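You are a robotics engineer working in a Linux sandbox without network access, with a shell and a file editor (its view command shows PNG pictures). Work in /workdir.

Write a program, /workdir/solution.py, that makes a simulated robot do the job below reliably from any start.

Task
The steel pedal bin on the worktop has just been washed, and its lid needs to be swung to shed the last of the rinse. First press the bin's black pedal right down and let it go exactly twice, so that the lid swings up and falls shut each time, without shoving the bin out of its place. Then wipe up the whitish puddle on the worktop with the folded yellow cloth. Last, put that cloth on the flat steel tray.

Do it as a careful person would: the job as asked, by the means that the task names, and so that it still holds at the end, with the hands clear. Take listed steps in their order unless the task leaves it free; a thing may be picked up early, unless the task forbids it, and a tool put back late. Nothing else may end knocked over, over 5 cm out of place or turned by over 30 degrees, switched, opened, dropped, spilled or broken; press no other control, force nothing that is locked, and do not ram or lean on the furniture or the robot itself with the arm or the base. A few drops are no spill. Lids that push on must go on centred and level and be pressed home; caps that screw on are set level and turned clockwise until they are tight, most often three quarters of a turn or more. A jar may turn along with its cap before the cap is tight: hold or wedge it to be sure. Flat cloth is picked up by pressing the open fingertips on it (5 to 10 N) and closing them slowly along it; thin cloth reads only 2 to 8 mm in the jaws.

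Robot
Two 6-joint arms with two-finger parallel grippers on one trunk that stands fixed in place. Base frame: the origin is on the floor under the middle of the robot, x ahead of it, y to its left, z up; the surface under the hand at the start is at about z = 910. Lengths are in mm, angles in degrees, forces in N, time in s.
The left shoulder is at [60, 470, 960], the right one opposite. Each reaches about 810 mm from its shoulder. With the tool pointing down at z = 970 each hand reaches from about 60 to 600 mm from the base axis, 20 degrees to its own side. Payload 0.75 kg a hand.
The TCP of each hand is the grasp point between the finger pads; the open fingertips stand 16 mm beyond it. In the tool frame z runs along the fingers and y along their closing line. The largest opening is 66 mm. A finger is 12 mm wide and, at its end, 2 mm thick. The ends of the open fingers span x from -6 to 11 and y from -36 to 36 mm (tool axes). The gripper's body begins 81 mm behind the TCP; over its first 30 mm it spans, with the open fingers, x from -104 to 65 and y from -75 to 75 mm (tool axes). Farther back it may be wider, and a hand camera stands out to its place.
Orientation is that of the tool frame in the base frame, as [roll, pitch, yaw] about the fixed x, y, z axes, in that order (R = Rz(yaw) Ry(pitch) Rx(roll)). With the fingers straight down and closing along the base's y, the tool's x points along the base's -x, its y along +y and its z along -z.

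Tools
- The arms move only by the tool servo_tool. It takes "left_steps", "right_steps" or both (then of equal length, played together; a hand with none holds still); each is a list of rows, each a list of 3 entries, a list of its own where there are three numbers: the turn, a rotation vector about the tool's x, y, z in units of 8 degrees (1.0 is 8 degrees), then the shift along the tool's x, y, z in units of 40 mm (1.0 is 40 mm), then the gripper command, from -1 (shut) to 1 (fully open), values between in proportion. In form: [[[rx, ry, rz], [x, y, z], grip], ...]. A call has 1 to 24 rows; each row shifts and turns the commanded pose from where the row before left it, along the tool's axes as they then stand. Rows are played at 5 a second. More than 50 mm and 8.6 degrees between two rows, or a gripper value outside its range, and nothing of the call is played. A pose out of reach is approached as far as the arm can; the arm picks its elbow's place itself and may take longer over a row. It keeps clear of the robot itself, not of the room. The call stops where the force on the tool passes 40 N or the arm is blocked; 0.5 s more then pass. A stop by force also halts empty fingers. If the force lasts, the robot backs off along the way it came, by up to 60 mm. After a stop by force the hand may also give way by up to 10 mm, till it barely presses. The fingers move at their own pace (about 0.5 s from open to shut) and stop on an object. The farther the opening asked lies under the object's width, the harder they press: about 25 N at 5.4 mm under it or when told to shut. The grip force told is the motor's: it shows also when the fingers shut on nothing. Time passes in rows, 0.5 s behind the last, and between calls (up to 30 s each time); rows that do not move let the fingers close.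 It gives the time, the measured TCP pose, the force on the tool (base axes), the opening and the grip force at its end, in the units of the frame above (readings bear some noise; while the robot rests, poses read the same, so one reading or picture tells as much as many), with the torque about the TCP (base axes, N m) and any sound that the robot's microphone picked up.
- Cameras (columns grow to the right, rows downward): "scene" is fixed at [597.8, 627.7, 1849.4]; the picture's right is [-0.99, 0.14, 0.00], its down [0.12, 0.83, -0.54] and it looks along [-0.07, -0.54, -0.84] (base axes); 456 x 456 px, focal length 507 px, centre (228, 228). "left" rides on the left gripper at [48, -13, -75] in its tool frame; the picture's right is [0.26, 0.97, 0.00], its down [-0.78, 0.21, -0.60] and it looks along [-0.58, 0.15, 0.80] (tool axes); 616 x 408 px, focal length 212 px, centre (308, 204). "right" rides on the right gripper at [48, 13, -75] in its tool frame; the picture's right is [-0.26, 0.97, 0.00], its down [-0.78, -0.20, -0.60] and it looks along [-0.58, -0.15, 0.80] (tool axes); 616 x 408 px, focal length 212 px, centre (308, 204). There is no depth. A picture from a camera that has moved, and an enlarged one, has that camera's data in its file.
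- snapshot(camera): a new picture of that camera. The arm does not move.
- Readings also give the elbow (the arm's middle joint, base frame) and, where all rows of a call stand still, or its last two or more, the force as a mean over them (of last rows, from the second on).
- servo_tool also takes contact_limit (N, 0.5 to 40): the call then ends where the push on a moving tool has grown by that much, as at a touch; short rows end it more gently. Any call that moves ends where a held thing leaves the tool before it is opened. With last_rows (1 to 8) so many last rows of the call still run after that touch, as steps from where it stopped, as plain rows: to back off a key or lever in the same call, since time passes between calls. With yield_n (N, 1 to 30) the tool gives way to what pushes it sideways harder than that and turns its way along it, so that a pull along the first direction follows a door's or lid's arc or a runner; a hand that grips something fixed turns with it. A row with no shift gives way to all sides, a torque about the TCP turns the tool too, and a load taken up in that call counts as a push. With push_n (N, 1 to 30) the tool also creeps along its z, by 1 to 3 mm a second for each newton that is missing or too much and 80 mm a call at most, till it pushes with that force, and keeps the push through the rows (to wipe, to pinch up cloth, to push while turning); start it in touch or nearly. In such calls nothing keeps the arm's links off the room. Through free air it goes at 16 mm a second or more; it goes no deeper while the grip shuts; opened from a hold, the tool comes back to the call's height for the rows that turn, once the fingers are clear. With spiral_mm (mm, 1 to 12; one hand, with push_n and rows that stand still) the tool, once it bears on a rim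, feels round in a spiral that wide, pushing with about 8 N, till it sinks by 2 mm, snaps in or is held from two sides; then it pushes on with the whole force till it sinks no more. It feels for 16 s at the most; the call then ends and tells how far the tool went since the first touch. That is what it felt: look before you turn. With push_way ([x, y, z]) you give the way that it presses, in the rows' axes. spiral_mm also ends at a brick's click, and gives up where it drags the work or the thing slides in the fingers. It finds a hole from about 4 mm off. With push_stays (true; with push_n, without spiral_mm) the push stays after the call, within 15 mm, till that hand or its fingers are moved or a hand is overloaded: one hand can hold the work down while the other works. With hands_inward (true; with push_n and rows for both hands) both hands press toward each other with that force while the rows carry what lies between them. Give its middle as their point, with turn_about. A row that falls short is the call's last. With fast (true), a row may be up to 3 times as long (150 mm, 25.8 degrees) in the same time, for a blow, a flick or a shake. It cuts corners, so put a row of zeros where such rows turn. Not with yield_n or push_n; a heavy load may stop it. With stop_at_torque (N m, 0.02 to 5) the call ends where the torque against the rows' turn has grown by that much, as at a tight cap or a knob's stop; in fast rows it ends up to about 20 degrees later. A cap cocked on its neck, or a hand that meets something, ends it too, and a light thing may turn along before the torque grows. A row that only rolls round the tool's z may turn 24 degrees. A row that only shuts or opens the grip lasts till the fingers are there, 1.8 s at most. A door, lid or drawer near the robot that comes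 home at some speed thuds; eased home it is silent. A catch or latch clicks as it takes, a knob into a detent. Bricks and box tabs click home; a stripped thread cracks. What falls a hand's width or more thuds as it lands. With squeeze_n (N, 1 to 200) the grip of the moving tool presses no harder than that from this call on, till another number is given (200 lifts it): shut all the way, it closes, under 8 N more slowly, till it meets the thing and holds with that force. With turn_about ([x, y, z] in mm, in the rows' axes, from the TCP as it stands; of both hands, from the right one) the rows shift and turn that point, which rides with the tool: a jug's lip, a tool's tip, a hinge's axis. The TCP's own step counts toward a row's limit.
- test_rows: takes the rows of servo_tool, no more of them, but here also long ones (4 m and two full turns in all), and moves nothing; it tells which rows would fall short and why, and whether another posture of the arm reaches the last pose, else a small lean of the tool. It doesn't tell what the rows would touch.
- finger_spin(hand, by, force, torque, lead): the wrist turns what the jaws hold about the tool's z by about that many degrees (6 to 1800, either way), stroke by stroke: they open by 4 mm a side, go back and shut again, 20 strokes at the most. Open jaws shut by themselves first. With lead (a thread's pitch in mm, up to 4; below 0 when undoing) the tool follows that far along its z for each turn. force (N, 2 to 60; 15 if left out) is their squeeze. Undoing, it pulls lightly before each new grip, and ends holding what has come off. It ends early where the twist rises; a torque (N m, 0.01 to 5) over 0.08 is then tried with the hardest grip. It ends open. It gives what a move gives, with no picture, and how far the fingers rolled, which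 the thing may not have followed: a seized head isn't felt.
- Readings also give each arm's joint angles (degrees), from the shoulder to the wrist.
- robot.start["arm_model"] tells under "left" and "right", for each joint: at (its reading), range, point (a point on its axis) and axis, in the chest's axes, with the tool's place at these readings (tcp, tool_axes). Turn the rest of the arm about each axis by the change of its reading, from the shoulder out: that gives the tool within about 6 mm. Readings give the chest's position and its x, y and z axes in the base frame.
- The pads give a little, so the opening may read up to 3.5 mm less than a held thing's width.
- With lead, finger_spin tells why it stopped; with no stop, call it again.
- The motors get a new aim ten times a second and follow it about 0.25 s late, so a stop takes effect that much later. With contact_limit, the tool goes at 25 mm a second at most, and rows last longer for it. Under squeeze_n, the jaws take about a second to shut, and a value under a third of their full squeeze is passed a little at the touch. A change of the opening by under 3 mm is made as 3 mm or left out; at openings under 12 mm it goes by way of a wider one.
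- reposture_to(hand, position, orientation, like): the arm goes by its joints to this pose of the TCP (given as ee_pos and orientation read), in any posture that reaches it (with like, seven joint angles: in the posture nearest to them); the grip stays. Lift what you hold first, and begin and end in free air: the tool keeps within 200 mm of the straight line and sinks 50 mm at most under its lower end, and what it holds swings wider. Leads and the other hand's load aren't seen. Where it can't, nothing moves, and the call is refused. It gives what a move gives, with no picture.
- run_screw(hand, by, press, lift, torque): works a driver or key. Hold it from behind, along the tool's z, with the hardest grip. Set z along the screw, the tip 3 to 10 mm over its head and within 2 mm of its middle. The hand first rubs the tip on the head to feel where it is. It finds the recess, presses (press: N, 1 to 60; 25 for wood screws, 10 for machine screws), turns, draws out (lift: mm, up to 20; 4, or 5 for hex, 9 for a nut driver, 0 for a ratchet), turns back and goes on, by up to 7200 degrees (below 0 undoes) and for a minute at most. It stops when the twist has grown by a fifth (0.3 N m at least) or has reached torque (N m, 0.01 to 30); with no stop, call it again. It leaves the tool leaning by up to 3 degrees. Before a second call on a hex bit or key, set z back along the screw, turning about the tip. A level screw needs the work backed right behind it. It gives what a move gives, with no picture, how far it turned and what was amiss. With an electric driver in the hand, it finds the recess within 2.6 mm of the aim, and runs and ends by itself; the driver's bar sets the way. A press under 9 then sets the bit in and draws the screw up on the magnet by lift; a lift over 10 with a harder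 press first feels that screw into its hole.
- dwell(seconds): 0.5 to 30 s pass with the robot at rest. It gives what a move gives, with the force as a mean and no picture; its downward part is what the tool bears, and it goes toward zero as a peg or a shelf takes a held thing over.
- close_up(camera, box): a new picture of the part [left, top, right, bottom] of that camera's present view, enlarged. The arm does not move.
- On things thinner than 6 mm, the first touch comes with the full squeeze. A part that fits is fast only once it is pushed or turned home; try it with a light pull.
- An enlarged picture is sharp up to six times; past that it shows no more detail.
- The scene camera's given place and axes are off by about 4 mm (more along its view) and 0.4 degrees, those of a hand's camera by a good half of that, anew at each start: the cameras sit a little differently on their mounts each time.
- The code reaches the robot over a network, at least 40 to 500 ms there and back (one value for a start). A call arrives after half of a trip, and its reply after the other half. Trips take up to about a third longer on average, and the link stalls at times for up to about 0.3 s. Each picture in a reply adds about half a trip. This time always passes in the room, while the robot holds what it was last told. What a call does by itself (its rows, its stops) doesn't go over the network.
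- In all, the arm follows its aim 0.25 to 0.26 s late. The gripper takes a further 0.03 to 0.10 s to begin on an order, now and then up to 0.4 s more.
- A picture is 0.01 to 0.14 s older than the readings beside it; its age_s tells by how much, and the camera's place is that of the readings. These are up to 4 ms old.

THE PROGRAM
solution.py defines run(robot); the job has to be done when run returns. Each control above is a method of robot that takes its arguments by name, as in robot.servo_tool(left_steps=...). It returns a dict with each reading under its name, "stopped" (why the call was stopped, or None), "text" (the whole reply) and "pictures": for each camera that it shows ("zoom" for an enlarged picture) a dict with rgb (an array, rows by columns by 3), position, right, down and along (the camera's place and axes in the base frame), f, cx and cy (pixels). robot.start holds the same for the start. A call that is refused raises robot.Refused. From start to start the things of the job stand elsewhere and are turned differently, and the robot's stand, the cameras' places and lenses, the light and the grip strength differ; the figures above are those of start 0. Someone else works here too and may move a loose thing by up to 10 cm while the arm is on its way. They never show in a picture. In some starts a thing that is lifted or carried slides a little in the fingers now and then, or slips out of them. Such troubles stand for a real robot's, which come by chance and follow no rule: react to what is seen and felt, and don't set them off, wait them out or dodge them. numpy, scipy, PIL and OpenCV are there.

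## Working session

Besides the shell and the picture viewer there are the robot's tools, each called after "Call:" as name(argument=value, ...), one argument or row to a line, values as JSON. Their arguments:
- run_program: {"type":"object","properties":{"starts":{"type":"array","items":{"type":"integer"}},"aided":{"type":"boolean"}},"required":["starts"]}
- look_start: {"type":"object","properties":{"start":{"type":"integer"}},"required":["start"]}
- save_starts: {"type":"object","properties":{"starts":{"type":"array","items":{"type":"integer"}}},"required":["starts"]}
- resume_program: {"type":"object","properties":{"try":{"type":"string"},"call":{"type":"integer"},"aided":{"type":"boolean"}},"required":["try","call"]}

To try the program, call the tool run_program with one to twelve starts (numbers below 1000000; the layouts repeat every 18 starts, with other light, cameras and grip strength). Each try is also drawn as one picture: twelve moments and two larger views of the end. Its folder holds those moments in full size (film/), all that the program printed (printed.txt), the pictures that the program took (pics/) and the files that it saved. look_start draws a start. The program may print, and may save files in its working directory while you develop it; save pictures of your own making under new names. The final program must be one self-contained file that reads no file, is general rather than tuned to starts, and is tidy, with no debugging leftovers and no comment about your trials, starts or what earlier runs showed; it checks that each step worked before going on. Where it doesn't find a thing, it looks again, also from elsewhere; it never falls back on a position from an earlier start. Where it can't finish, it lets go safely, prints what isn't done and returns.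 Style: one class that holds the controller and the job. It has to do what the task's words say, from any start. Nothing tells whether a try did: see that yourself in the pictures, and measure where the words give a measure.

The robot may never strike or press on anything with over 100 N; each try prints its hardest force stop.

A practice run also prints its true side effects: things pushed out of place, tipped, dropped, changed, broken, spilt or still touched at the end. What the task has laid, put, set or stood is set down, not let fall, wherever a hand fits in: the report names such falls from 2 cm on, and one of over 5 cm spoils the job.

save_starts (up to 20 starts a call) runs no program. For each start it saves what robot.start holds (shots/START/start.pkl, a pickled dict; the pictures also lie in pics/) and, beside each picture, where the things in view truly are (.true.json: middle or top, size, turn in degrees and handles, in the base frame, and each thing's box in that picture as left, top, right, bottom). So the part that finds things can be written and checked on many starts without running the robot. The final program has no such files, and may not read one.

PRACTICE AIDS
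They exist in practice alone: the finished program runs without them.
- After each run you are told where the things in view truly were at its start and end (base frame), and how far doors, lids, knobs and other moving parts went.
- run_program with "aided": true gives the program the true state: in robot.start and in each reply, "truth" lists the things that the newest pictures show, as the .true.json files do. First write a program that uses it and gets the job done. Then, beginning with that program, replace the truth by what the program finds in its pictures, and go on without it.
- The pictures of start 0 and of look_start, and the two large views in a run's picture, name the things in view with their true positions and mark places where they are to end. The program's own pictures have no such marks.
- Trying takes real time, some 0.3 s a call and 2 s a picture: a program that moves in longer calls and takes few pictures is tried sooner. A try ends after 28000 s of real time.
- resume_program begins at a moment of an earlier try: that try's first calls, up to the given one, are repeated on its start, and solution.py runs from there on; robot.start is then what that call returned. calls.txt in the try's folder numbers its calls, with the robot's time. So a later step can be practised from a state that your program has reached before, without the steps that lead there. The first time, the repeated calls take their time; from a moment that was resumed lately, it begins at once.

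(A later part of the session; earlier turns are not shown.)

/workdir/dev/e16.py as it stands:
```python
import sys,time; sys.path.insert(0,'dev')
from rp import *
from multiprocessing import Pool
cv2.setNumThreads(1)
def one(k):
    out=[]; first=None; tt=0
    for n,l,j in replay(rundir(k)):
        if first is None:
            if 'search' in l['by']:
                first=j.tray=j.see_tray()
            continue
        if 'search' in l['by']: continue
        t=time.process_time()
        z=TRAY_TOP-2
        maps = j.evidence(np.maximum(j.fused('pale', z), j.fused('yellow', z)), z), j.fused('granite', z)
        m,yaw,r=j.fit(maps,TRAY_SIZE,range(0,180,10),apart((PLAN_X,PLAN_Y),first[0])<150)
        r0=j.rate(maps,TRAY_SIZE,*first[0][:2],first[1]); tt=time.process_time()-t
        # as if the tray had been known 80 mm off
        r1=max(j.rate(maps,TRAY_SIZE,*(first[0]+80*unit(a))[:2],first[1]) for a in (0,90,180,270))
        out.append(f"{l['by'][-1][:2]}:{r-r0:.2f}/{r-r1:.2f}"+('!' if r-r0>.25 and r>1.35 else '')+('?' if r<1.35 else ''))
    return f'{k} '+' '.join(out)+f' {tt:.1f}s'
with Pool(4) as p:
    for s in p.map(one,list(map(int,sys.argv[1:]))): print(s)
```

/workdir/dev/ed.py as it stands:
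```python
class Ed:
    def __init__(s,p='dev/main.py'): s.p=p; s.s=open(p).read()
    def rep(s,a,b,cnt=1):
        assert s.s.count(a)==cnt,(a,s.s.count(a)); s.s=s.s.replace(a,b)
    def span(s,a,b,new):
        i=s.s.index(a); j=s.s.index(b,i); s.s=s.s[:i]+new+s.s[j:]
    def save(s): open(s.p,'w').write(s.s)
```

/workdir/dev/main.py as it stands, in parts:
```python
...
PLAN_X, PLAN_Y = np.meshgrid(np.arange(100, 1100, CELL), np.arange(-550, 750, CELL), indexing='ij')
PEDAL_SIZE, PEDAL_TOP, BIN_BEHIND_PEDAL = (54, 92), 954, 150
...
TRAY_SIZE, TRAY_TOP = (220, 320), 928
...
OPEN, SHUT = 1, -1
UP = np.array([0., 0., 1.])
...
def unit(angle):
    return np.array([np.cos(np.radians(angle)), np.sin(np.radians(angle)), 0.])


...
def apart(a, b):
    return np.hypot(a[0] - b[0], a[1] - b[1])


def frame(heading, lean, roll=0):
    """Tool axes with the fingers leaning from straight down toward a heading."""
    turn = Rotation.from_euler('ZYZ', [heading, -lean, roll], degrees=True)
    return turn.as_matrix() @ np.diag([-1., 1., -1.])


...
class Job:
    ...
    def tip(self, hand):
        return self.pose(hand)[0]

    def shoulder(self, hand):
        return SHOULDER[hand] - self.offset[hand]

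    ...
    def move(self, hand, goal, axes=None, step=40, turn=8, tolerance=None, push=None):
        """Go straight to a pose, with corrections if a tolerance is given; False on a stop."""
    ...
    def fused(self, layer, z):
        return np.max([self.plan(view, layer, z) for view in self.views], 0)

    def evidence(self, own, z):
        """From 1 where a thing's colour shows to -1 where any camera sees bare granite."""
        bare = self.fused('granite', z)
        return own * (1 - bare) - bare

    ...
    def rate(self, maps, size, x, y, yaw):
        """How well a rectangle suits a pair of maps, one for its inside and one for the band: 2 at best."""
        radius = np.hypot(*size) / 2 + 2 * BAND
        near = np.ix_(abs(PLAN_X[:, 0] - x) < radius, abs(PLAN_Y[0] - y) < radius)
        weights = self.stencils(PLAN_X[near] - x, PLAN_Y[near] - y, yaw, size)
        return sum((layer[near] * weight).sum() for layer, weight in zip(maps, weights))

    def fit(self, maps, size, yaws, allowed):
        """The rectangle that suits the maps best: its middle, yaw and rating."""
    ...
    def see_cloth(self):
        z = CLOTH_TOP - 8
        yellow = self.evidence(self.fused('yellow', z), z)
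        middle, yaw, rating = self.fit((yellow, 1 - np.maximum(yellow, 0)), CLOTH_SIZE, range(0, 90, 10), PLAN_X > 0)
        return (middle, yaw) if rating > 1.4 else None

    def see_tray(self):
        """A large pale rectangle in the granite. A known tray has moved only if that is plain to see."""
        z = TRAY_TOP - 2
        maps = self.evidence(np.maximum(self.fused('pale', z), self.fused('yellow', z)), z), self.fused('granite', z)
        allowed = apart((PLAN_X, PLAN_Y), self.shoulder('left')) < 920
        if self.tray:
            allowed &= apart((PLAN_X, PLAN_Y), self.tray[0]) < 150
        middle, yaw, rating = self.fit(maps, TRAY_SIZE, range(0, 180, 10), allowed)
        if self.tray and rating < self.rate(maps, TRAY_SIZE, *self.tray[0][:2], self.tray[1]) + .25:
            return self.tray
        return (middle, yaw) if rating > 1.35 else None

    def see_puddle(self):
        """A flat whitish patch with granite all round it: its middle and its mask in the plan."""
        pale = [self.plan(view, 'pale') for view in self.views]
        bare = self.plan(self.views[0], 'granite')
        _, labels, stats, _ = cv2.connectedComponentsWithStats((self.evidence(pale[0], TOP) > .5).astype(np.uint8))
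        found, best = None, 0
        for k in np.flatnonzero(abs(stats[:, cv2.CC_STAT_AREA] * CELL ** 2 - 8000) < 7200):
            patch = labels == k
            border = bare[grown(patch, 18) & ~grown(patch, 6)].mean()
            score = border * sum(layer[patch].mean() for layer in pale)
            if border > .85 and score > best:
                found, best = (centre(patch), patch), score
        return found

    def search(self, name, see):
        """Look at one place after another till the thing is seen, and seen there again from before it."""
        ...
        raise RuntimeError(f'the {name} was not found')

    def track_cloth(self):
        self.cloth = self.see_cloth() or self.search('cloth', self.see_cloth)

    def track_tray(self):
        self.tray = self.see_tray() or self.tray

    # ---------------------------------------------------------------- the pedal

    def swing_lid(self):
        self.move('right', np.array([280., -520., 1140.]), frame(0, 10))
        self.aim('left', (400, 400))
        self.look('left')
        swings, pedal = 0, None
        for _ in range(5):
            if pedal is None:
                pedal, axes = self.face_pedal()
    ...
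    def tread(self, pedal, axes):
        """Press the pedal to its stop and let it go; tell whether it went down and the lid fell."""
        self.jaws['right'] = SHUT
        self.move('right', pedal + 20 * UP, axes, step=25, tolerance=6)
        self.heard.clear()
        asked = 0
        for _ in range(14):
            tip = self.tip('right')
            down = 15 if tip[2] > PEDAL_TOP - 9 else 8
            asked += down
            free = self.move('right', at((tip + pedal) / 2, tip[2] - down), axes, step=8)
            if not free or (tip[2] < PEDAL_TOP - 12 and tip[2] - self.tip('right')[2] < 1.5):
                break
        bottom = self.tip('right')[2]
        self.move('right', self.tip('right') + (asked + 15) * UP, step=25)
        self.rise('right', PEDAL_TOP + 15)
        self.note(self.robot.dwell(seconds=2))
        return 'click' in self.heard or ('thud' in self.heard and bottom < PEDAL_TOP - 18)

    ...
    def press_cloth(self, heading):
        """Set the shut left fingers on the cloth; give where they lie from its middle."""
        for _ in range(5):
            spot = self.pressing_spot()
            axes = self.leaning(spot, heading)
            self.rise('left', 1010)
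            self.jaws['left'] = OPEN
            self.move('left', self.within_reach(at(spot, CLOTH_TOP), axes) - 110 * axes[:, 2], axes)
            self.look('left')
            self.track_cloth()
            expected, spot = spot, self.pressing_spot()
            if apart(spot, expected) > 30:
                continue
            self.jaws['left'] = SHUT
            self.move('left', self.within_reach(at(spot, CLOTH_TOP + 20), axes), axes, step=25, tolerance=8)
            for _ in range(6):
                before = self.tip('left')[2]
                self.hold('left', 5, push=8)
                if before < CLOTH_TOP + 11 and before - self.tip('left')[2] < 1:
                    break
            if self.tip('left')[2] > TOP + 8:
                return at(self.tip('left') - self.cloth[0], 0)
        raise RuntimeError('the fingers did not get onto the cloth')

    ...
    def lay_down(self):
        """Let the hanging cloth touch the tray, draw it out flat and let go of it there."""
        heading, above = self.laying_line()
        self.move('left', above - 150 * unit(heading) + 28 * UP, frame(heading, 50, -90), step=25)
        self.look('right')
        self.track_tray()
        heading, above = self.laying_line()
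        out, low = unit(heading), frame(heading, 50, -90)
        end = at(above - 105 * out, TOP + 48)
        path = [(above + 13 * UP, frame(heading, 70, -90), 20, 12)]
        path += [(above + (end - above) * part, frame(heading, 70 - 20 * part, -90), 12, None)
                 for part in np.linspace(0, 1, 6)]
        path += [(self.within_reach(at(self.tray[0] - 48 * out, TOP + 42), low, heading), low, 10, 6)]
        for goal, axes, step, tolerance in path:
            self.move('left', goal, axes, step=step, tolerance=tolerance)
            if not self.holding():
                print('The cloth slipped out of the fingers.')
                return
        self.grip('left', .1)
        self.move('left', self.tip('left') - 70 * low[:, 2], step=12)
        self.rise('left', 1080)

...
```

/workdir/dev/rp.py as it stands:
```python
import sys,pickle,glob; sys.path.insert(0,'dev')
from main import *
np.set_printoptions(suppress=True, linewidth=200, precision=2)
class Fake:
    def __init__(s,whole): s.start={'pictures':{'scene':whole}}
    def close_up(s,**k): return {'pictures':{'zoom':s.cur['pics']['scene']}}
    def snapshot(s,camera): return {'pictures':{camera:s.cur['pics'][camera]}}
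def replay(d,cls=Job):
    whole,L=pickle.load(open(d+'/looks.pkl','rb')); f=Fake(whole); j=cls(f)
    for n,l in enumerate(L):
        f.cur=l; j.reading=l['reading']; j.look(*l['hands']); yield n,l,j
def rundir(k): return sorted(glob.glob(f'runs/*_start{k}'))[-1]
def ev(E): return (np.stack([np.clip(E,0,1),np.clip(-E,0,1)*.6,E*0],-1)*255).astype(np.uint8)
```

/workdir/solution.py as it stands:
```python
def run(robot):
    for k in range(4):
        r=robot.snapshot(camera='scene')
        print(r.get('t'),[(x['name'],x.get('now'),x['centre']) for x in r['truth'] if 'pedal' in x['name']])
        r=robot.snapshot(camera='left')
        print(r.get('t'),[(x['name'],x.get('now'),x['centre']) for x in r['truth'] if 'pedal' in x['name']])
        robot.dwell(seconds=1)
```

```bash
cd /workdir && sed -i "s#^def rundir.*#def rundir(k): return sorted(glob.glob(f'runs/*_start{k}/looks.pkl'))[-1][:-10]#" dev/rp.py && sed -i 's/Pool(4)/Pool(2)/' dev/e16.py && time python dev/e16.py 120 121 122 123 124 125 126 127 128 129 130 131 132 133 134 135 110 111 113 115 116 117
```

```text
120 pr:0.00/0.55 le:0.01/0.55 pr:0.00/0.54 br:0.00/0.54 la:0.01/0.52 pu:0.07/0.55 0.3s
121 pr:0.00/0.68 le:0.00/0.72 pr:0.00/0.68 br:0.00/0.69 pr:0.00/0.69 br:0.00/0.68 la:0.00/0.64 pu:0.01/0.78 0.3s
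122 pr:0.01/0.79 le:0.01/0.83 pr:0.01/0.80 br:0.01/0.77 la:0.01/0.71 pu:0.00/0.85 0.3s
123 pr:0.01/0.58 le:0.00/0.67 pr:0.01/0.58 br:0.01/0.58 pr:0.01/0.58 br:0.01/0.60 la:0.03/0.53 pu:0.01/0.62 0.3s
124 pr:0.01/0.58 le:0.00/0.67 pr:0.01/0.58 br:0.01/0.58 la:0.01/0.54 pu:0.02/0.74 0.3s
125 pr:0.01/0.61 le:0.01/0.58 pr:0.01/0.55 br:0.00/0.54 la:0.01/0.65 pu:0.04/0.61 0.3s
126 pr:0.04/0.48 le:0.02/0.49 pr:0.07/0.37? br:0.05/0.39? la:0.05/0.20? pu:0.01/0.61 0.3s
127 pr:0.00/0.58 le:0.00/0.58 pr:0.00/0.56 br:0.00/0.56 pr:0.00/0.56 br:0.00/0.56 la:0.00/0.53 pu:0.01/0.59 0.3s
128 pr:-0.00/0.55 le:0.00/0.56 pr:-0.00/0.55 br:0.00/0.55 la:0.02/0.61 pu:0.04/0.62 0.3s
129 pr:0.01/0.66 le:0.01/0.74 pr:0.01/0.68 br:0.01/0.65 pr:0.01/0.63 br:0.01/0.64 la:0.02/0.74 pu:0.01/0.64 0.3s
130 pr:0.02/0.48 le:0.01/0.43 pr:0.04/0.43 br:0.03/0.42 la:0.00/0.39 pu:0.03/0.55 0.3s
131 pr:0.00/0.57 le:0.00/0.55 pr:0.00/0.53 br:0.00/0.53 la:0.00/0.52 pu:0.03/0.55 0.3s
132 pr:0.02/0.55 le:0.00/0.83 pr:0.02/0.62 br:0.00/0.71 la:0.01/0.77 pu:0.01/0.86 0.3s
133 pr:0.06/0.47 le:0.02/0.53 pr:0.07/0.44 br:0.07/0.46 la:0.03/0.41 pu:0.01/0.59 0.3s
134 pr:0.00/0.70 le:0.00/0.73 pr:0.00/0.69 br:0.00/0.69 la:0.00/0.73 pu:0.02/0.74 0.3s
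135 pr:0.00/0.70 le:0.00/0.72 pr:0.00/0.70 br:0.00/0.71 la:0.00/0.68 pu:0.02/0.74 0.3s
110 pr:0.04/0.39 le:0.02/0.31 pr:0.04/0.39 br:0.02/0.38 la:0.03/0.32 pu:0.00/0.44 0.3s
111 pr:0.02/0.48 le:0.02/0.55 pr:0.02/0.49 br:0.02/0.48 pr:0.02/0.47 br:0.02/0.46 la:0.03/0.58 pu:0.02/0.58 0.4s
113 pr:0.00/0.65 le:0.00/0.63 pr:-0.00/0.64 br:0.00/0.62 pr:0.00/0.63 br:0.00/0.62 la:0.00/0.65 pu:0.06/0.57 0.3s
115 pr:0.05/0.40 le:0.02/0.54 pr:0.06/0.40 br:0.06/0.40 la:0.01/0.46 pu:0.01/0.60 0.3s
116 pr:0.01/0.68 le:0.01/0.72 pr:0.01/0.68 br:0.02/0.68 la:0.00/0.75 pu:0.03/0.83 0.3s
117 pr:0.02/0.43 le:0.01/0.48 pr:0.02/0.43 br:0.02/0.43 pr:0.02/0.43 br:0.02/0.44 la:0.01/0.45 pu:0.02/0.60 0.3s
real	1m33.777s
user	2m36.009s
sys	0m18.756s
```

```bash
cd /workdir && python - <<'E'
import sys; sys.path.insert(0,'dev')
from ed import Ed
e=Ed()
e.span("    def see_tray(","    def see_puddle(",'''    def tray_maps(self):
        z = TRAY_TOP - 2
        return self.evidence(np.maximum(self.fused('pale', z), self.fused('yellow', z)), z), self.fused('granite', z)

    def see_tray(self):
        """A large pale rectangle in the granite."""
        allowed = apart((PLAN_X, PLAN_Y), self.shoulder('left')) < 920
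        middle, yaw, rating = self.fit(self.tray_maps(), TRAY_SIZE, range(0, 180, 10), allowed)
        return (middle, yaw) if rating > 1.35 else None

''')
e.span("    def track_cloth(","    # ---------------------------------------------------------------- the pedal",'''    def track_tray(self):
        """Follow the tray where the last look plainly shows that it has moved."""
        maps, (known, known_yaw) = self.tray_maps(), self.tray
        middle, yaw, rating = self.fit(maps, TRAY_SIZE, range(0, 180, 10), apart((PLAN_X, PLAN_Y), known) < 150)
        if rating > max(1.1, self.rate(maps, TRAY_SIZE, *known[:2], known_yaw) + .2):
            self.tray = middle, yaw

    def track_both(self):
        self.track_tray()
        self.cloth = self.see_cloth() or self.search('cloth', self.see_cloth)

''')
e.rep("""            self.track_tray()
            self.track_cloth()
""","""            self.track_cloth()
""")
e.s=e.s.replace("self.track_cloth()","self.track_both()")
e.rep("""            if not free or (tip[2] < PEDAL_TOP - 12 and tip[2] - self.tip('right')[2] < 1.5):
""","""            deep = 'click' in self.heard or tip[2] < PEDAL_TOP - 24
            if not free or (deep and tip[2] - self.tip('right')[2] < 1.5):
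""")
e.save()
E
cat dev/main.py dev/footer.py > solution.py
```

```text
(no output)
```

Call:
run_program(
  starts=[136,137,138,139,140,141,142,143,144,145,146,147],
)

```text
start 136: the program ran to its end; ended at 240 s after 141 calls; force stops 0; side effects: none; picture: runs/031_start136/film.png
truly, at the start (base frame, mm): pedal middle [550.0, -150.0, 949.0], turned to -0.0 degrees (shut 0.0, open 6.0); folded cleaning cloth middle [354.0, 327.0, 920.0], turned 56.0 degrees; steel serving tray middle [766.0, 241.0, 919.0], turned -5.0 degrees; microwave door middle [527.0, -914.0, 1064.0], turned to 0.0 degrees (shut 0.0, open 100.0); cutlery drawer middle [553.0, -776.0, 757.0], slid to 0.0 (shut 0.0, open 360.0)
truly, at the end (base frame, mm): pedal middle [550.0, -150.0, 949.0], turned to -0.0 degrees (shut 0.0, open 6.0); folded cleaning cloth middle [767.0, 249.0, 924.0], turned -4.0 degrees; steel serving tray middle [766.0, 241.0, 919.0], turned -5.0 degrees; rubbing alcohol bottle cap middle [813.0, 460.0, 1103.0], turned -95.0 degrees; rubbing alcohol bottle middle [813.0, 460.0, 1009.0], turned -95.0 degrees; pedal bin lid middle [699.0, -150.0, 1273.0], turned to -0.0 degrees (shut 0.0, open 94.0); pedal bin middle [700.0, -150.0, 1082.0], turned -90.0 degrees
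truly, parts that move: pedal turns from 0 (shut) to 6 (open) degrees: -0 at the start, -0 to 6.5 on the way, -0 at the end; microwave door turns from 0 (shut) to 100 (open) degrees: 0 at the start, 0 to 0 on the way, 0 at the end; cutlery drawer slides from 0 (shut) to 360 (open) mm: 0 at the start, 0 to 0 on the way, 0 at the end; pedal bin lid turns from 0 (shut) to 94 (open) degrees: -0 at the start, -0 to 44.4 on the way, -0 at the end
Done: the lid swung twice, the puddle is wiped up and the cloth lies on the tray.
tread:ct tread:ct press930 left0 press930 press929 over34/7 felt23 w21 share1.00 looks16 t237

start 137: the program ran to its end; ended at 186 s after 127 calls; force stops 0; side effects: none; picture: runs/031_start137/film.png
truly, at the start (base frame, mm): pedal middle [550.0, -150.0, 949.0], turned to -0.0 degrees (shut 0.0, open 6.0); folded cleaning cloth middle [473.0, 288.0, 920.0], turned 123.0 degrees; steel serving tray middle [836.0, 289.0, 919.0], turned 88.0 degrees; microwave door middle [528.0, -913.0, 1064.0], turned to 0.0 degrees (shut 0.0, open 100.0); cutlery drawer middle [553.0, -776.0, 757.0], slid to 0.0 (shut 0.0, open 360.0)
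truly, at the end (base frame, mm): pedal middle [550.0, -150.0, 949.0], turned to -0.0 degrees (shut 0.0, open 6.0); folded cleaning cloth middle [815.0, 297.0, 924.0], turned 89.0 degrees; steel serving tray middle [836.0, 289.0, 919.0], turned 88.0 degrees; pedal bin lid middle [699.0, -150.0, 1273.0], turned to -0.0 degrees (shut 0.0, open 94.0); rubbing alcohol bottle cap middle [933.0, 460.0, 1103.0], turned -95.0 degrees; pedal bin middle [700.0, -150.0, 1082.0], turned -90.0 degrees; rubbing alcohol bottle middle [933.0, 460.0, 1009.0], turned -95.0 degrees
truly, parts that move: pedal turns from 0 (shut) to 6 (open) degrees: -0 at the start, -0 to 6.5 on the way, -0 at the end; microwave door turns from 0 (shut) to 100 (open) degrees: 0 at the start, 0 to 0 on the way, 0 at the end; cutlery drawer slides from 0 (shut) to 360 (open) mm: 0 at the start, 0 to 0 on the way, 0 at the end; pedal bin lid turns from 0 (shut) to 94 (open) degrees: -0 at the start, -0 to 43.5 on the way, -0 at the end
Done: the lid swung twice, the puddle is wiped up and the cloth lies on the tray.
tread:ct tread:ct press930 left0 press930 over38/5 felt24 w20 share1.00 looks14 t184

start 138: the program ran to its end; ended at 177 s after 137 calls; force stops 0; side effects: none; picture: runs/031_start138/film.png
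truly, at the start (base frame, mm): pedal middle [550.0, -150.0, 949.0], turned to -0.0 degrees (shut 0.0, open 6.0); folded cleaning cloth middle [372.0, 419.0, 920.0], turned -109.0 degrees; steel serving tray middle [775.0, 397.0, 919.0], turned 95.0 degrees; microwave door middle [527.0, -914.0, 1064.0], turned to 0.0 degrees (shut 0.0, open 100.0); cutlery drawer middle [553.0, -776.0, 757.0], slid to 0.0 (shut 0.0, open 360.0)
truly, at the end (base frame, mm): pedal middle [550.0, -150.0, 949.0], turned to -0.0 degrees (shut 0.0, open 6.0); folded cleaning cloth middle [790.0, 396.0, 924.0], turned -85.0 degrees; steel serving tray middle [775.0, 397.0, 919.0], turned 95.0 degrees; rubbing alcohol bottle cap middle [760.0, 603.0, 1103.0], turned -95.0 degrees; rubbing alcohol bottle middle [760.0, 603.0, 1009.0], turned -95.0 degrees; pedal bin lid middle [699.0, -150.0, 1273.0], turned to -0.0 degrees (shut 0.0, open 94.0); pedal bin middle [700.0, -150.0, 1082.0], turned -90.0 degrees
truly, parts that move: pedal turns from 0 (shut) to 6 (open) degrees: -0 at the start, -0 to 6.5 on the way, -0 at the end; microwave door turns from 0 (shut) to 100 (open) degrees: 0 at the start, 0 to 0 on the way, 0 at the end; cutlery drawer slides from 0 (shut) to 360 (open) mm: 0 at the start, 0 to 0 on the way, 0 at the end; pedal bin lid turns from 0 (shut) to 94 (open) degrees: -0 at the start, -0 to 41 on the way, -0 at the end
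Done: the lid swung twice, the puddle is wiped up and the cloth lies on the tray.
tread:ct tread:ct press931 left0 press931 press930 over35/-4 felt6 w20 share1.00 looks16 t176

start 139: the program ran to its end; ended at 190 s after 138 calls; force stops 0; side effects: none; picture: runs/031_start139/film.png
truly, at the start (base frame, mm): pedal middle [550.0, -100.0, 949.0], turned to -0.0 degrees (shut 0.0, open 6.0); folded cleaning cloth middle [376.0, 260.0, 920.0], turned -41.0 degrees; steel serving tray middle [777.0, 293.0, 919.0], turned 21.0 degrees; microwave door middle [528.0, -863.0, 1064.0], turned to 0.0 degrees (shut 0.0, open 100.0); cutlery drawer middle [553.0, -726.0, 757.0], slid to 0.0 (shut 0.0, open 360.0)
truly, at the end (base frame, mm): pedal middle [550.0, -100.0, 949.0], turned to -0.0 degrees (shut 0.0, open 6.0); folded cleaning cloth middle [789.0, 293.0, 924.0], turned 9.0 degrees; steel serving tray middle [777.0, 293.0, 919.0], turned 21.0 degrees; rubbing alcohol bottle cap middle [760.0, 560.0, 1103.0], turned -95.0 degrees; rubbing alcohol bottle middle [760.0, 560.0, 1009.0], turned -95.0 degrees; pedal bin lid middle [699.0, -100.0, 1273.0], turned to -0.0 degrees (shut 0.0, open 94.0); pedal bin middle [700.0, -100.0, 1082.0], turned -90.0 degrees; towel drawer middle [453.0, 450.0, 757.0], slid to 0.0 (shut 0.0, open 360.0)
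truly, parts that move: pedal turns from 0 (shut) to 6 (open) degrees: -0 at the start, -0 to 6.5 on the way, -0 at the end; microwave door turns from 0 (shut) to 100 (open) degrees: 0 at the start, 0 to 0 on the way, 0 at the end; cutlery drawer slides from 0 (shut) to 360 (open) mm: 0 at the start, 0 to 0 on the way, 0 at the end; towel drawer slides from 0 (shut) to 360 (open) mm: 0 at the start, 0 to 0 on the way, 0 at the end; pedal bin lid turns from 0 (shut) to 94 (open) degrees: -0 at the start, -0 to 36.8 on the way, -0 at the end; gadget drawer slides from 0 (shut) to 360 (open) mm: 0 at the start, 0 to 0 on the way, 0 at the end
Done: the lid swung twice, the puddle is wiped up and the cloth lies on the tray.
tread:ct tread:ct press931 left0 press931 press931 over35/-6 felt3 w20 share1.00 looks17 t189

start 140: the program ran to its end; ended at 207 s after 133 calls; force stops 0; side effects: none; picture: runs/031_start140/film.png
truly, at the start (base frame, mm): pedal middle [550.0, -250.0, 949.0], turned to -0.0 degrees (shut 0.0, open 6.0); folded cleaning cloth middle [346.0, 251.0, 920.0], turned 97.0 degrees; steel serving tray middle [707.0, 206.0, 919.0], turned 122.0 degrees; microwave door middle [527.0, -1014.0, 1064.0], turned to 0.0 degrees (shut 0.0, open 100.0); cutlery drawer middle [552.0, -876.0, 757.0], slid to 0.0 (shut 0.0, open 360.0); towel drawer middle [453.0, 300.0, 757.0], slid to 0.0 (shut 0.0, open 360.0)
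truly, at the end (base frame, mm): pedal middle [550.0, -250.0, 949.0], turned to -0.0 degrees (shut 0.0, open 6.0); folded cleaning cloth middle [697.0, 201.0, 924.0], turned 39.0 degrees; steel serving tray middle [707.0, 206.0, 919.0], turned 122.0 degrees; rubbing alcohol bottle cap middle [760.0, 462.0, 1103.0], turned -95.0 degrees; rubbing alcohol bottle middle [760.0, 462.0, 1009.0], turned -95.0 degrees; pedal bin lid middle [699.0, -250.0, 1273.0], turned to -0.0 degrees (shut 0.0, open 94.0); pedal bin middle [700.0, -250.0, 1082.0], turned -90.0 degrees
truly, parts that move: pedal turns from 0 (shut) to 6 (open) degrees: -0 at the start, -0 to 6.5 on the way, -0 at the end; microwave door turns from 0 (shut) to 100 (open) degrees: 0 at the start, 0 to 0 on the way, 0 at the end; cutlery drawer slides from 0 (shut) to 360 (open) mm: 0 at the start, 0 to 0 on the way, 0 at the end; towel drawer slides from 0 (shut) to 360 (open) mm: 0 at the start, 0 to 0 on the way, 0 at the end; pedal bin lid turns from 0 (shut) to 94 (open) degrees: -0 at the start, -0 to 50.6 on the way, -0 at the end; gadget drawer slides from 0 (shut) to 360 (open) mm: 0 at the start, 0 to 0 on the way, 0 at the end
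Done: the lid swung twice, the puddle is wiped up and the cloth lies on the tray.
tread:ct tread:ct press929 left0 press930 over32/7 felt7 w22 share1.00 looks17 t205

start 141: the program ran to its end; ended at 161 s after 130 calls; force stops 0; side effects: none; picture: runs/031_start141/film.png
truly, at the start (base frame, mm): pedal middle [550.0, -150.0, 949.0], turned to -0.0 degrees (shut 0.0, open 6.0); folded cleaning cloth middle [329.0, 342.0, 920.0], turned -105.0 degrees; steel serving tray middle [649.0, 326.0, 919.0], turned 170.0 degrees; microwave door middle [527.0, -914.0, 1064.0], turned to 0.0 degrees (shut 0.0, open 100.0); cutlery drawer middle [553.0, -776.0, 757.0], slid to 0.0 (shut 0.0, open 360.0)
truly, at the end (base frame, mm): pedal middle [550.0, -150.0, 949.0], turned to -0.0 degrees (shut 0.0, open 6.0); folded cleaning cloth middle [651.0, 331.0, 924.0], turned -99.0 degrees; steel serving tray middle [649.0, 326.0, 919.0], turned 170.0 degrees; rubbing alcohol bottle cap middle [760.0, 556.0, 1103.0], turned -95.0 degrees; pedal bin lid middle [699.0, -150.0, 1273.0], turned to -0.0 degrees (shut 0.0, open 94.0); rubbing alcohol bottle middle [760.0, 556.0, 1009.0], turned -95.0 degrees; pedal bin middle [700.0, -150.0, 1082.0], turned -90.0 degrees; towel drawer middle [453.0, 400.0, 757.0], slid to 0.0 (shut 0.0, open 360.0)
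truly, parts that move: pedal turns from 0 (shut) to 6 (open) degrees: -0 at the start, -0 to 6.5 on the way, -0 at the end; microwave door turns from 0 (shut) to 100 (open) degrees: 0 at the start, 0 to 0 on the way, 0 at the end; cutlery drawer slides from 0 (shut) to 360 (open) mm: 0 at the start, 0 to 0 on the way, 0 at the end; towel drawer slides from 0 (shut) to 360 (open) mm: 0 at the start, 0 to 0 on the way, 0 at the end; pedal bin lid turns from 0 (shut) to 94 (open) degrees: -0 at the start, -0 to 43.1 on the way, -0 at the end; gadget drawer slides from 0 (shut) to 360 (open) mm: 0 at the start, 0 to 0 on the way, 0 at the end
Done: the lid swung twice, the puddle is wiped up and the cloth lies on the tray.
tread:ct tread:ct press932 left0 press932 over32/-10 felt19 w20 share1.00 looks15 t160

start 142: the program ran to its end; ended at 175 s after 125 calls; force stops 0; side effects: none; picture: runs/031_start142/film.png
truly, at the start (base frame, mm): pedal middle [550.0, -150.0, 949.0], turned to -0.0 degrees (shut 0.0, open 6.0); folded cleaning cloth middle [461.0, 230.0, 920.0], turned 152.0 degrees; steel serving tray middle [792.0, 289.0, 919.0], turned -162.0 degrees; microwave door middle [527.0, -914.0, 1064.0], turned to 0.0 degrees (shut 0.0, open 100.0); cutlery drawer middle [553.0, -776.0, 757.0], slid to 0.0 (shut 0.0, open 360.0); towel drawer middle [453.0, 400.0, 757.0], slid to 0.0 (shut 0.0, open 360.0)
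truly, at the end (base frame, mm): pedal middle [550.0, -150.0, 949.0], turned to -0.0 degrees (shut 0.0, open 6.0); folded cleaning cloth middle [792.0, 283.0, 924.0], turned -169.0 degrees; steel serving tray middle [792.0, 289.0, 919.0], turned -162.0 degrees; rubbing alcohol bottle cap middle [760.0, 540.0, 1103.0], turned -95.0 degrees; rubbing alcohol bottle middle [760.0, 540.0, 1009.0], turned -95.0 degrees; pedal bin lid middle [699.0, -150.0, 1273.0], turned to -0.0 degrees (shut 0.0, open 94.0); pedal bin middle [700.0, -150.0, 1082.0], turned -90.0 degrees
truly, parts that move: pedal turns from 0 (shut) to 6 (open) degrees: -0 at the start, -0 to 6.5 on the way, -0 at the end; microwave door turns from 0 (shut) to 100 (open) degrees: 0 at the start, 0 to 0 on the way, 0 at the end; cutlery drawer slides from 0 (shut) to 360 (open) mm: 0 at the start, 0 to 0 on the way, 0 at the end; towel drawer slides from 0 (shut) to 360 (open) mm: 0 at the start, 0 to 0 on the way, 0 at the end; pedal bin lid turns from 0 (shut) to 94 (open) degrees: -0 at the start, -0 to 48.7 on the way, -0 at the end
Done: the lid swung twice, the puddle is wiped up and the cloth lies on the tray.
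tread:ct tread:ct press930 left0 press931 over35/-7 felt17 w22 share1.00 looks14 t173

start 143: the program ran to its end; ended at 229 s after 176 calls; force stops 0; side effects: none; picture: runs/031_start143/film.png
truly, at the start (base frame, mm): pedal middle [550.0, -200.0, 949.0], turned to -0.0 degrees (shut 0.0, open 6.0); folded cleaning cloth middle [407.0, 271.0, 920.0], turned -107.0 degrees; steel serving tray middle [736.0, 291.0, 919.0], turned -92.0 degrees; microwave door middle [528.0, -963.0, 1064.0], turned to 0.0 degrees (shut 0.0, open 100.0); cutlery drawer middle [553.0, -826.0, 757.0], slid to 0.0 (shut 0.0, open 360.0)
truly, at the end (base frame, mm): pedal middle [550.0, -200.0, 949.0], turned to -0.0 degrees (shut 0.0, open 6.0); folded cleaning cloth middle [739.0, 300.0, 924.0], turned -90.0 degrees; steel serving tray middle [736.0, 291.0, 919.0], turned -92.0 degrees; rubbing alcohol bottle cap middle [760.0, 504.0, 1103.0], turned -95.0 degrees; rubbing alcohol bottle middle [760.0, 504.0, 1009.0], turned -95.0 degrees; pedal bin lid middle [699.0, -200.0, 1273.0], turned to -0.0 degrees (shut 0.0, open 94.0); pedal bin middle [700.0, -200.0, 1082.0], turned -90.0 degrees
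truly, parts that move: pedal turns from 0 (shut) to 6 (open) degrees: -0 at the start, -0 to 6.5 on the way, -0 at the end; microwave door turns from 0 (shut) to 100 (open) degrees: 0 at the start, 0 to 0 on the way, 0 at the end; cutlery drawer slides from 0 (shut) to 360 (open) mm: 0 at the start, 0 to 0 on the way, 0 at the end; pedal bin lid turns from 0 (shut) to 94 (open) degrees: -0 at the start, -0 to 46.1 on the way, -0 at the end; towel drawer slides from 0 (shut) to 360 (open) mm: 0 at the start, 0 to 0 on the way, 0 at the end
Done: the lid swung twice, the puddle is wiped up and the cloth lies on the tray.
tread:ct tread:ct press931 left0 press931 press930 over37/-6 felt19 STOP:stopped in row 10 (left hand): the held thing left the tool; w0 press930 over33/-4 felt18 w21 share1.00 looks19 t228

start 144: the program ran to its end; ended at 171 s after 122 calls; force stops 0; side effects: none; picture: runs/031_start144/film.png
truly, at the start (base frame, mm): pedal middle [550.0, -150.0, 949.0], turned to -0.0 degrees (shut 0.0, open 6.0); folded cleaning cloth middle [476.0, 197.0, 920.0], turned -95.0 degrees; steel serving tray middle [747.0, 191.0, 919.0], turned -169.0 degrees; microwave door middle [527.0, -914.0, 1064.0], turned to 0.0 degrees (shut 0.0, open 100.0); cutlery drawer middle [553.0, -776.0, 757.0], slid to 0.0 (shut 0.0, open 360.0)
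truly, at the end (base frame, mm): pedal middle [550.0, -150.0, 949.0], turned to -0.0 degrees (shut 0.0, open 6.0); folded cleaning cloth middle [755.0, 187.0, 924.0], turned -89.0 degrees; steel serving tray middle [747.0, 191.0, 919.0], turned -169.0 degrees; pedal bin lid middle [699.0, -150.0, 1273.0], turned to -0.0 degrees (shut 0.0, open 94.0); rubbing alcohol bottle cap middle [851.0, 460.0, 1103.0], turned -95.0 degrees; rubbing alcohol bottle middle [851.0, 460.0, 1009.0], turned -95.0 degrees; pedal bin middle [700.0, -150.0, 1082.0], turned -90.0 degrees
truly, parts that move: pedal turns from 0 (shut) to 6 (open) degrees: -0 at the start, -0 to 6.5 on the way, -0 at the end; microwave door turns from 0 (shut) to 100 (open) degrees: 0 at the start, 0 to 0 on the way, 0 at the end; cutlery drawer slides from 0 (shut) to 360 (open) mm: 0 at the start, 0 to 0 on the way, 0 at the end; pedal bin lid turns from 0 (shut) to 94 (open) degrees: -0 at the start, -0 to 42.6 on the way, -0 at the end
Done: the lid swung twice, the puddle is wiped up and the cloth lies on the tray.
tread:ct tread:ct press932 left0 press933 over33/-9 felt12 w20 share1.00 looks14 t169

start 145: the program ran to its end; ended at 223 s after 141 calls; force stops 0; side effects: none; picture: runs/031_start145/film.png
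truly, at the start (base frame, mm): pedal middle [550.0, -150.0, 949.0], turned to -0.0 degrees (shut 0.0, open 6.0); folded cleaning cloth middle [403.0, 472.0, 920.0], turned 57.0 degrees; steel serving tray middle [725.0, 248.0, 919.0], turned 175.0 degrees; microwave door middle [528.0, -913.0, 1064.0], turned to 0.0 degrees (shut 0.0, open 100.0); cutlery drawer middle [553.0, -776.0, 757.0], slid to 0.0 (shut 0.0, open 360.0)
truly, at the end (base frame, mm): pedal middle [550.0, -150.0, 949.0], turned to -0.0 degrees (shut 0.0, open 6.0); folded cleaning cloth middle [731.0, 239.0, 924.0], turned -7.0 degrees; steel serving tray middle [725.0, 248.0, 919.0], turned 175.0 degrees; rubbing alcohol bottle cap middle [760.0, 582.0, 1103.0], turned -95.0 degrees; pedal bin lid middle [699.0, -150.0, 1273.0], turned to -0.0 degrees (shut 0.0, open 94.0); rubbing alcohol bottle middle [760.0, 582.0, 1009.0], turned -95.0 degrees; pedal bin middle [700.0, -150.0, 1082.0], turned -90.0 degrees
truly, parts that move: pedal turns from 0 (shut) to 6 (open) degrees: -0 at the start, -0 to 6.5 on the way, -0 at the end; microwave door turns from 0 (shut) to 100 (open) degrees: 0 at the start, 0 to 0 on the way, 0 at the end; cutlery drawer slides from 0 (shut) to 360 (open) mm: 0 at the start, 0 to 0 on the way, 0 at the end; pedal bin lid turns from 0 (shut) to 94 (open) degrees: -0 at the start, -0 to 41.5 on the way, -0 at the end
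Done: the lid swung twice, the puddle is wiped up and the cloth lies on the tray.
tread:ct tread:ct press929 left0 press930 press929 over33/8 felt16 w22 share1.00 looks16 t221

start 146: the program ran to its end; ended at 170 s after 129 calls; force stops 0; side effects: none; picture: runs/031_start146/film.png
truly, at the start (base frame, mm): pedal middle [550.0, -200.0, 949.0], turned to -0.0 degrees (shut 0.0, open 6.0); folded cleaning cloth middle [476.0, 196.0, 920.0], turned -168.0 degrees; steel serving tray middle [760.0, 236.0, 919.0], turned 90.0 degrees; microwave door middle [527.0, -964.0, 1064.0], turned to 0.0 degrees (shut 0.0, open 100.0); cutlery drawer middle [553.0, -826.0, 757.0], slid to 0.0 (shut 0.0, open 360.0); towel drawer middle [453.0, 350.0, 757.0], slid to 0.0 (shut 0.0, open 360.0)
truly, at the end (base frame, mm): pedal middle [550.0, -200.0, 949.0], turned to -0.0 degrees (shut 0.0, open 6.0); folded cleaning cloth middle [768.0, 235.0, 924.0], turned -179.0 degrees; steel serving tray middle [760.0, 236.0, 919.0], turned 90.0 degrees; pedal bin lid middle [699.0, -200.0, 1273.0], turned to -0.0 degrees (shut 0.0, open 94.0); rubbing alcohol bottle cap middle [942.0, 410.0, 1103.0], turned -95.0 degrees; pedal bin middle [700.0, -200.0, 1082.0], turned -90.0 degrees; towel drawer middle [453.0, 350.0, 757.0], slid to 0.0 (shut 0.0, open 360.0); rubbing alcohol bottle middle [942.0, 410.0, 1009.0], turned -95.0 degrees
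truly, parts that move: pedal turns from 0 (shut) to 6 (open) degrees: -0 at the start, -0 to 6.5 on the way, -0 at the end; microwave door turns from 0 (shut) to 100 (open) degrees: 0 at the start, 0 to 0 on the way, 0 at the end; cutlery drawer slides from 0 (shut) to 360 (open) mm: 0 at the start, 0 to 0 on the way, 0 at the end; towel drawer slides from 0 (shut) to 360 (open) mm: 0 at the start, 0 to 0 on the way, 0 at the end; pedal bin lid turns from 0 (shut) to 94 (open) degrees: -0 at the start, -0 to 45.4 on the way, -0 at the end; gadget drawer slides from 0 (shut) to 360 (open) mm: 0 at the start, 0 to 0 on the way, 0 at the end
Done: the lid swung twice, the puddle is wiped up and the cloth lies on the tray.
tread:ct tread:ct press931 left0 press931 over39/2 felt20 w21 share1.00 looks14 t169

start 147: the program ran to its end; ended at 179 s after 139 calls; force stops 0; side effects: none; picture: runs/031_start147/film.png
truly, at the start (base frame, mm): pedal middle [550.0, -150.0, 949.0], turned to -0.0 degrees (shut 0.0, open 6.0); folded cleaning cloth middle [349.0, 312.0, 920.0], turned -45.0 degrees; steel serving tray middle [694.0, 225.0, 919.0], turned 77.0 degrees; microwave door middle [527.0, -914.0, 1064.0], turned to 0.0 degrees (shut 0.0, open 100.0); cutlery drawer middle [553.0, -776.0, 757.0], slid to 0.0 (shut 0.0, open 360.0)
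truly, at the end (base frame, mm): pedal middle [550.0, -150.0, 949.0], turned to -0.0 degrees (shut 0.0, open 6.0); folded cleaning cloth middle [694.0, 218.0, 924.0], turned -14.0 degrees; steel serving tray middle [694.0, 225.0, 919.0], turned 77.0 degrees; rubbing alcohol bottle cap middle [760.0, 491.0, 1103.0], turned -95.0 degrees; pedal bin lid middle [699.0, -150.0, 1273.0], turned to -0.0 degrees (shut 0.0, open 94.0); rubbing alcohol bottle middle [760.0, 491.0, 1009.0], turned -95.0 degrees; pedal bin middle [700.0, -150.0, 1082.0], turned -90.0 degrees
truly, parts that move: pedal turns from 0 (shut) to 6 (open) degrees: -0 at the start, -0 to 6.5 on the way, -0 at the end; microwave door turns from 0 (shut) to 100 (open) degrees: 0 at the start, 0 to 0 on the way, 0 at the end; cutlery drawer slides from 0 (shut) to 360 (open) mm: 0 at the start, 0 to 0 on the way, 0 at the end; pedal bin lid turns from 0 (shut) to 94 (open) degrees: -0 at the start, -0 to 43.3 on the way, -0 at the end
Done: the lid swung twice, the puddle is wiped up and the cloth lies on the tray.
tread:ct tread:ct press930 left0 press929 press929 over33/-2 felt12 w22 share1.00 looks16 t178
```

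```bash
cd /workdir && for d in 031_start143 021_start119; do echo $d; awk '/> pick_up/{n++} n==1' runs/$d/log.txt | sed "s/{.*}//" | grep -v "^$" | sed -n '1,24p' | cut -c1-170 | tail -14; done
```

```text
031_start143
t151     play left 1 None [253. 178. 925.] F [-2.  7.  4.] w 66.1  
t152     play left 1 None [257. 177. 925.] F [-2.  6.  3.] w 66.1  
t152     play left 1 None [259. 176. 923.] F [-10.   6.   4.] w 65.8  
t152 < feel_edge felt19
t154     play left 3 None [244. 178. 924.] F [ 2.  3. -1.] w 66.1  
t154     play left 1 None [238. 180. 924.] F [ 3.  3. -7.] w 66.1  
t156     play left 2 None [238. 178. 925.] F [-1. -6.  1.] w 22.0  
t157     play left 5 None [271. 179. 959.] F [ -2.   1. -10.] w 21.3  
t161     play left 10 None [ 366.  165. 1096.] F [-1.  1. -1.] w 0.0  stopped in row 10 (left hand): the held thing left the tool; the commanded pose is now the measured 
t161 < pick_up w0
t163     play left 9 None [ 249.  219. 1133.] F [ -6.   8. -12.] w 66.1  
t163 look 14 ('left', 'right') [array([ 0., -5.]), array([ 1., -9.])] edge 240.0
t163   fit (220, 320) [733. 302.] 87 1.74
t163   fit (162, 166) [314. 179.] 82 1.84
021_start119
t145     play left 9 None [ 258.  214. 1132.] F [ -4.   6. -10.] w 66.1  
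t145 look 14 ('left', 'right') [array([-12.,  -5.]), array([-13.,  -4.])] edge 247.5
t145   fit (220, 320) [833. 292.] 86 1.55
t145   fit (162, 166) [333. 171.] 5 1.81
t145 > bring_to_edge
t145 > press_cloth
t149     play left 11 None [ 319.  187. 1041.] F [ 4. -6.  6.] w 66.1  
t149 look 15 ('left',) [array([-9., -3.])] edge 247.5
t149   fit (162, 166) [337. 173.] 7 1.82
t151     play left 4 None [337. 173. 957.] F [ 2. -2.  6.] w 0.0  
t153     play left 5 8 [337. 173. 941.] F [ 1. -2.  7.] w 0.0  
t154     play left 5 8 [339. 171. 929.] F [ 3. -3. 16.] w 0.0  
t156     play left 5 8 [339. 171. 929.] F [ 1. -1. 13.] w 0.0  
t156 < press_cloth press929
```

```bash
cd /workdir && awk '$2>151 && $2<162' runs/031_start143/calls.txt; cat dev/main.py > solution.py; cat >> solution.py <<'E'
np.set_printoptions(suppress=True,precision=0)
def run(robot):
    j=Job(robot); j.offset['left']=np.array([0.,-5,0]); j.jaws['left']=SHUT
    a=j.tip('left'); heading=-6; inward=unit(heading); hem=np.array([238.,180,926]); b=hem+130*inward+165*UP
    for part in np.linspace(0,1,8)[1:]:
        j.move('left',a+(b-a)*part,frame(heading,65-15*part,-90),step=18)
        t=robot.snapshot(camera='left')
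        print(j.tip('left'),j.reading['left_gripper_width'],j.reading['left_gripper_force'],j.reading['stopped'],[(x['centre'],x['foot_top_z']) for x in t['truth'] if 'cloth' in x['name']])
    for k in range(3):
        r=robot.dwell(seconds=2); t=robot.snapshot(camera='left'); print(r['left_gripper_width'],[(x['centre'],x['foot_top_z']) for x in t['truth'] if 'cloth' in x['name']])
E
```

```text
115 151.7 s servo_tool
116 152.5 s servo_tool
117 153.7 s servo_tool
118 154.5 s servo_tool
119 155.9 s servo_tool
120 157.4 s servo_tool
121 160.6 s servo_tool
```

Call:
resume_program(
  try="runs/031_start143",
  call=120,
  aided=true,
)

```text
start 143: the program ran to its end; ended at 174 s after 20 calls; force stops 0; side effects: spare rag was dropped, not set down; folded cleaning cloth was let fall 11 cm into its place; picture: runs/032_start143/film.png
truly, at the start (base frame, mm): pedal middle [550.0, -200.0, 949.0], turned to -0.0 degrees (shut 0.0, open 6.0); folded cleaning cloth middle [407.0, 271.0, 920.0], turned -107.0 degrees; steel serving tray middle [736.0, 291.0, 919.0], turned -92.0 degrees; microwave door middle [528.0, -963.0, 1064.0], turned to 0.0 degrees (shut 0.0, open 100.0); cutlery drawer middle [553.0, -826.0, 757.0], slid to 0.0 (shut 0.0, open 360.0)
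truly, at the end (base frame, mm): pedal middle [550.0, -200.0, 949.0], turned to -0.0 degrees (shut 0.0, open 6.0); folded cleaning cloth middle [310.0, 170.0, 920.0], turned -98.0 degrees; steel serving tray middle [736.0, 291.0, 919.0], turned -92.0 degrees; pedal bin lid middle [699.0, -200.0, 1273.0], turned to -0.0 degrees (shut 0.0, open 94.0); pedal bin middle [700.0, -200.0, 1082.0], turned -90.0 degrees
truly, parts that move: pedal turns from 0 (shut) to 6 (open) degrees: -0 at the start, -0 to 6.5 on the way, -0 at the end; microwave door turns from 0 (shut) to 100 (open) degrees: 0 at the start, 0 to 0 on the way, 0 at the end; cutlery drawer slides from 0 (shut) to 360 (open) mm: 0 at the start, 0 to 0 on the way, 0 at the end; pedal bin lid turns from 0 (shut) to 94 (open) degrees: -0 at the start, -0 to 46.1 on the way, -0 at the end; towel drawer slides from 0 (shut) to 360 (open) mm: 0 at the start, 0 to 0 on the way, 0 at the end
[282. 179. 978.] 21.3 32.2 None [([330.0, 162.0, 950.0], [904.0, 997.0])]
[298. 176. 995.] 21.3 32.5 None [([339.0, 160.0, 957.0], [899.0, 1015.0])]
[ 313.  174. 1015.] 21.3 31.8 None [([342.0, 160.0, 964.0], [892.0, 1037.0])]
[ 326.  171. 1035.] 21.3 31.5 None [([337.0, 158.0, 977.0], [895.0, 1058.0])]
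[ 340.  171. 1052.] 21.3 32.4 None [([350.0, 159.0, 993.0], [911.0, 1075.0])]
[ 354.  169. 1075.] 21.7 0.1 None [([314.0, 170.0, 937.0], [903.0, 970.0])]
[ 355.  168. 1079.] 0.0 24.4 stopped in row 1 (left hand): the held thing left the tool; the commanded pose is now the measured one [([310.0, 170.0, 920.0], [909.0, 931.0])]
0.0 [([310.0, 170.0, 920.0], [909.0, 931.0])]
0.0 [([310.0, 170.0, 920.0], [909.0, 931.0])]
0.0 [([310.0, 170.0, 920.0], [909.0, 931.0])]
```

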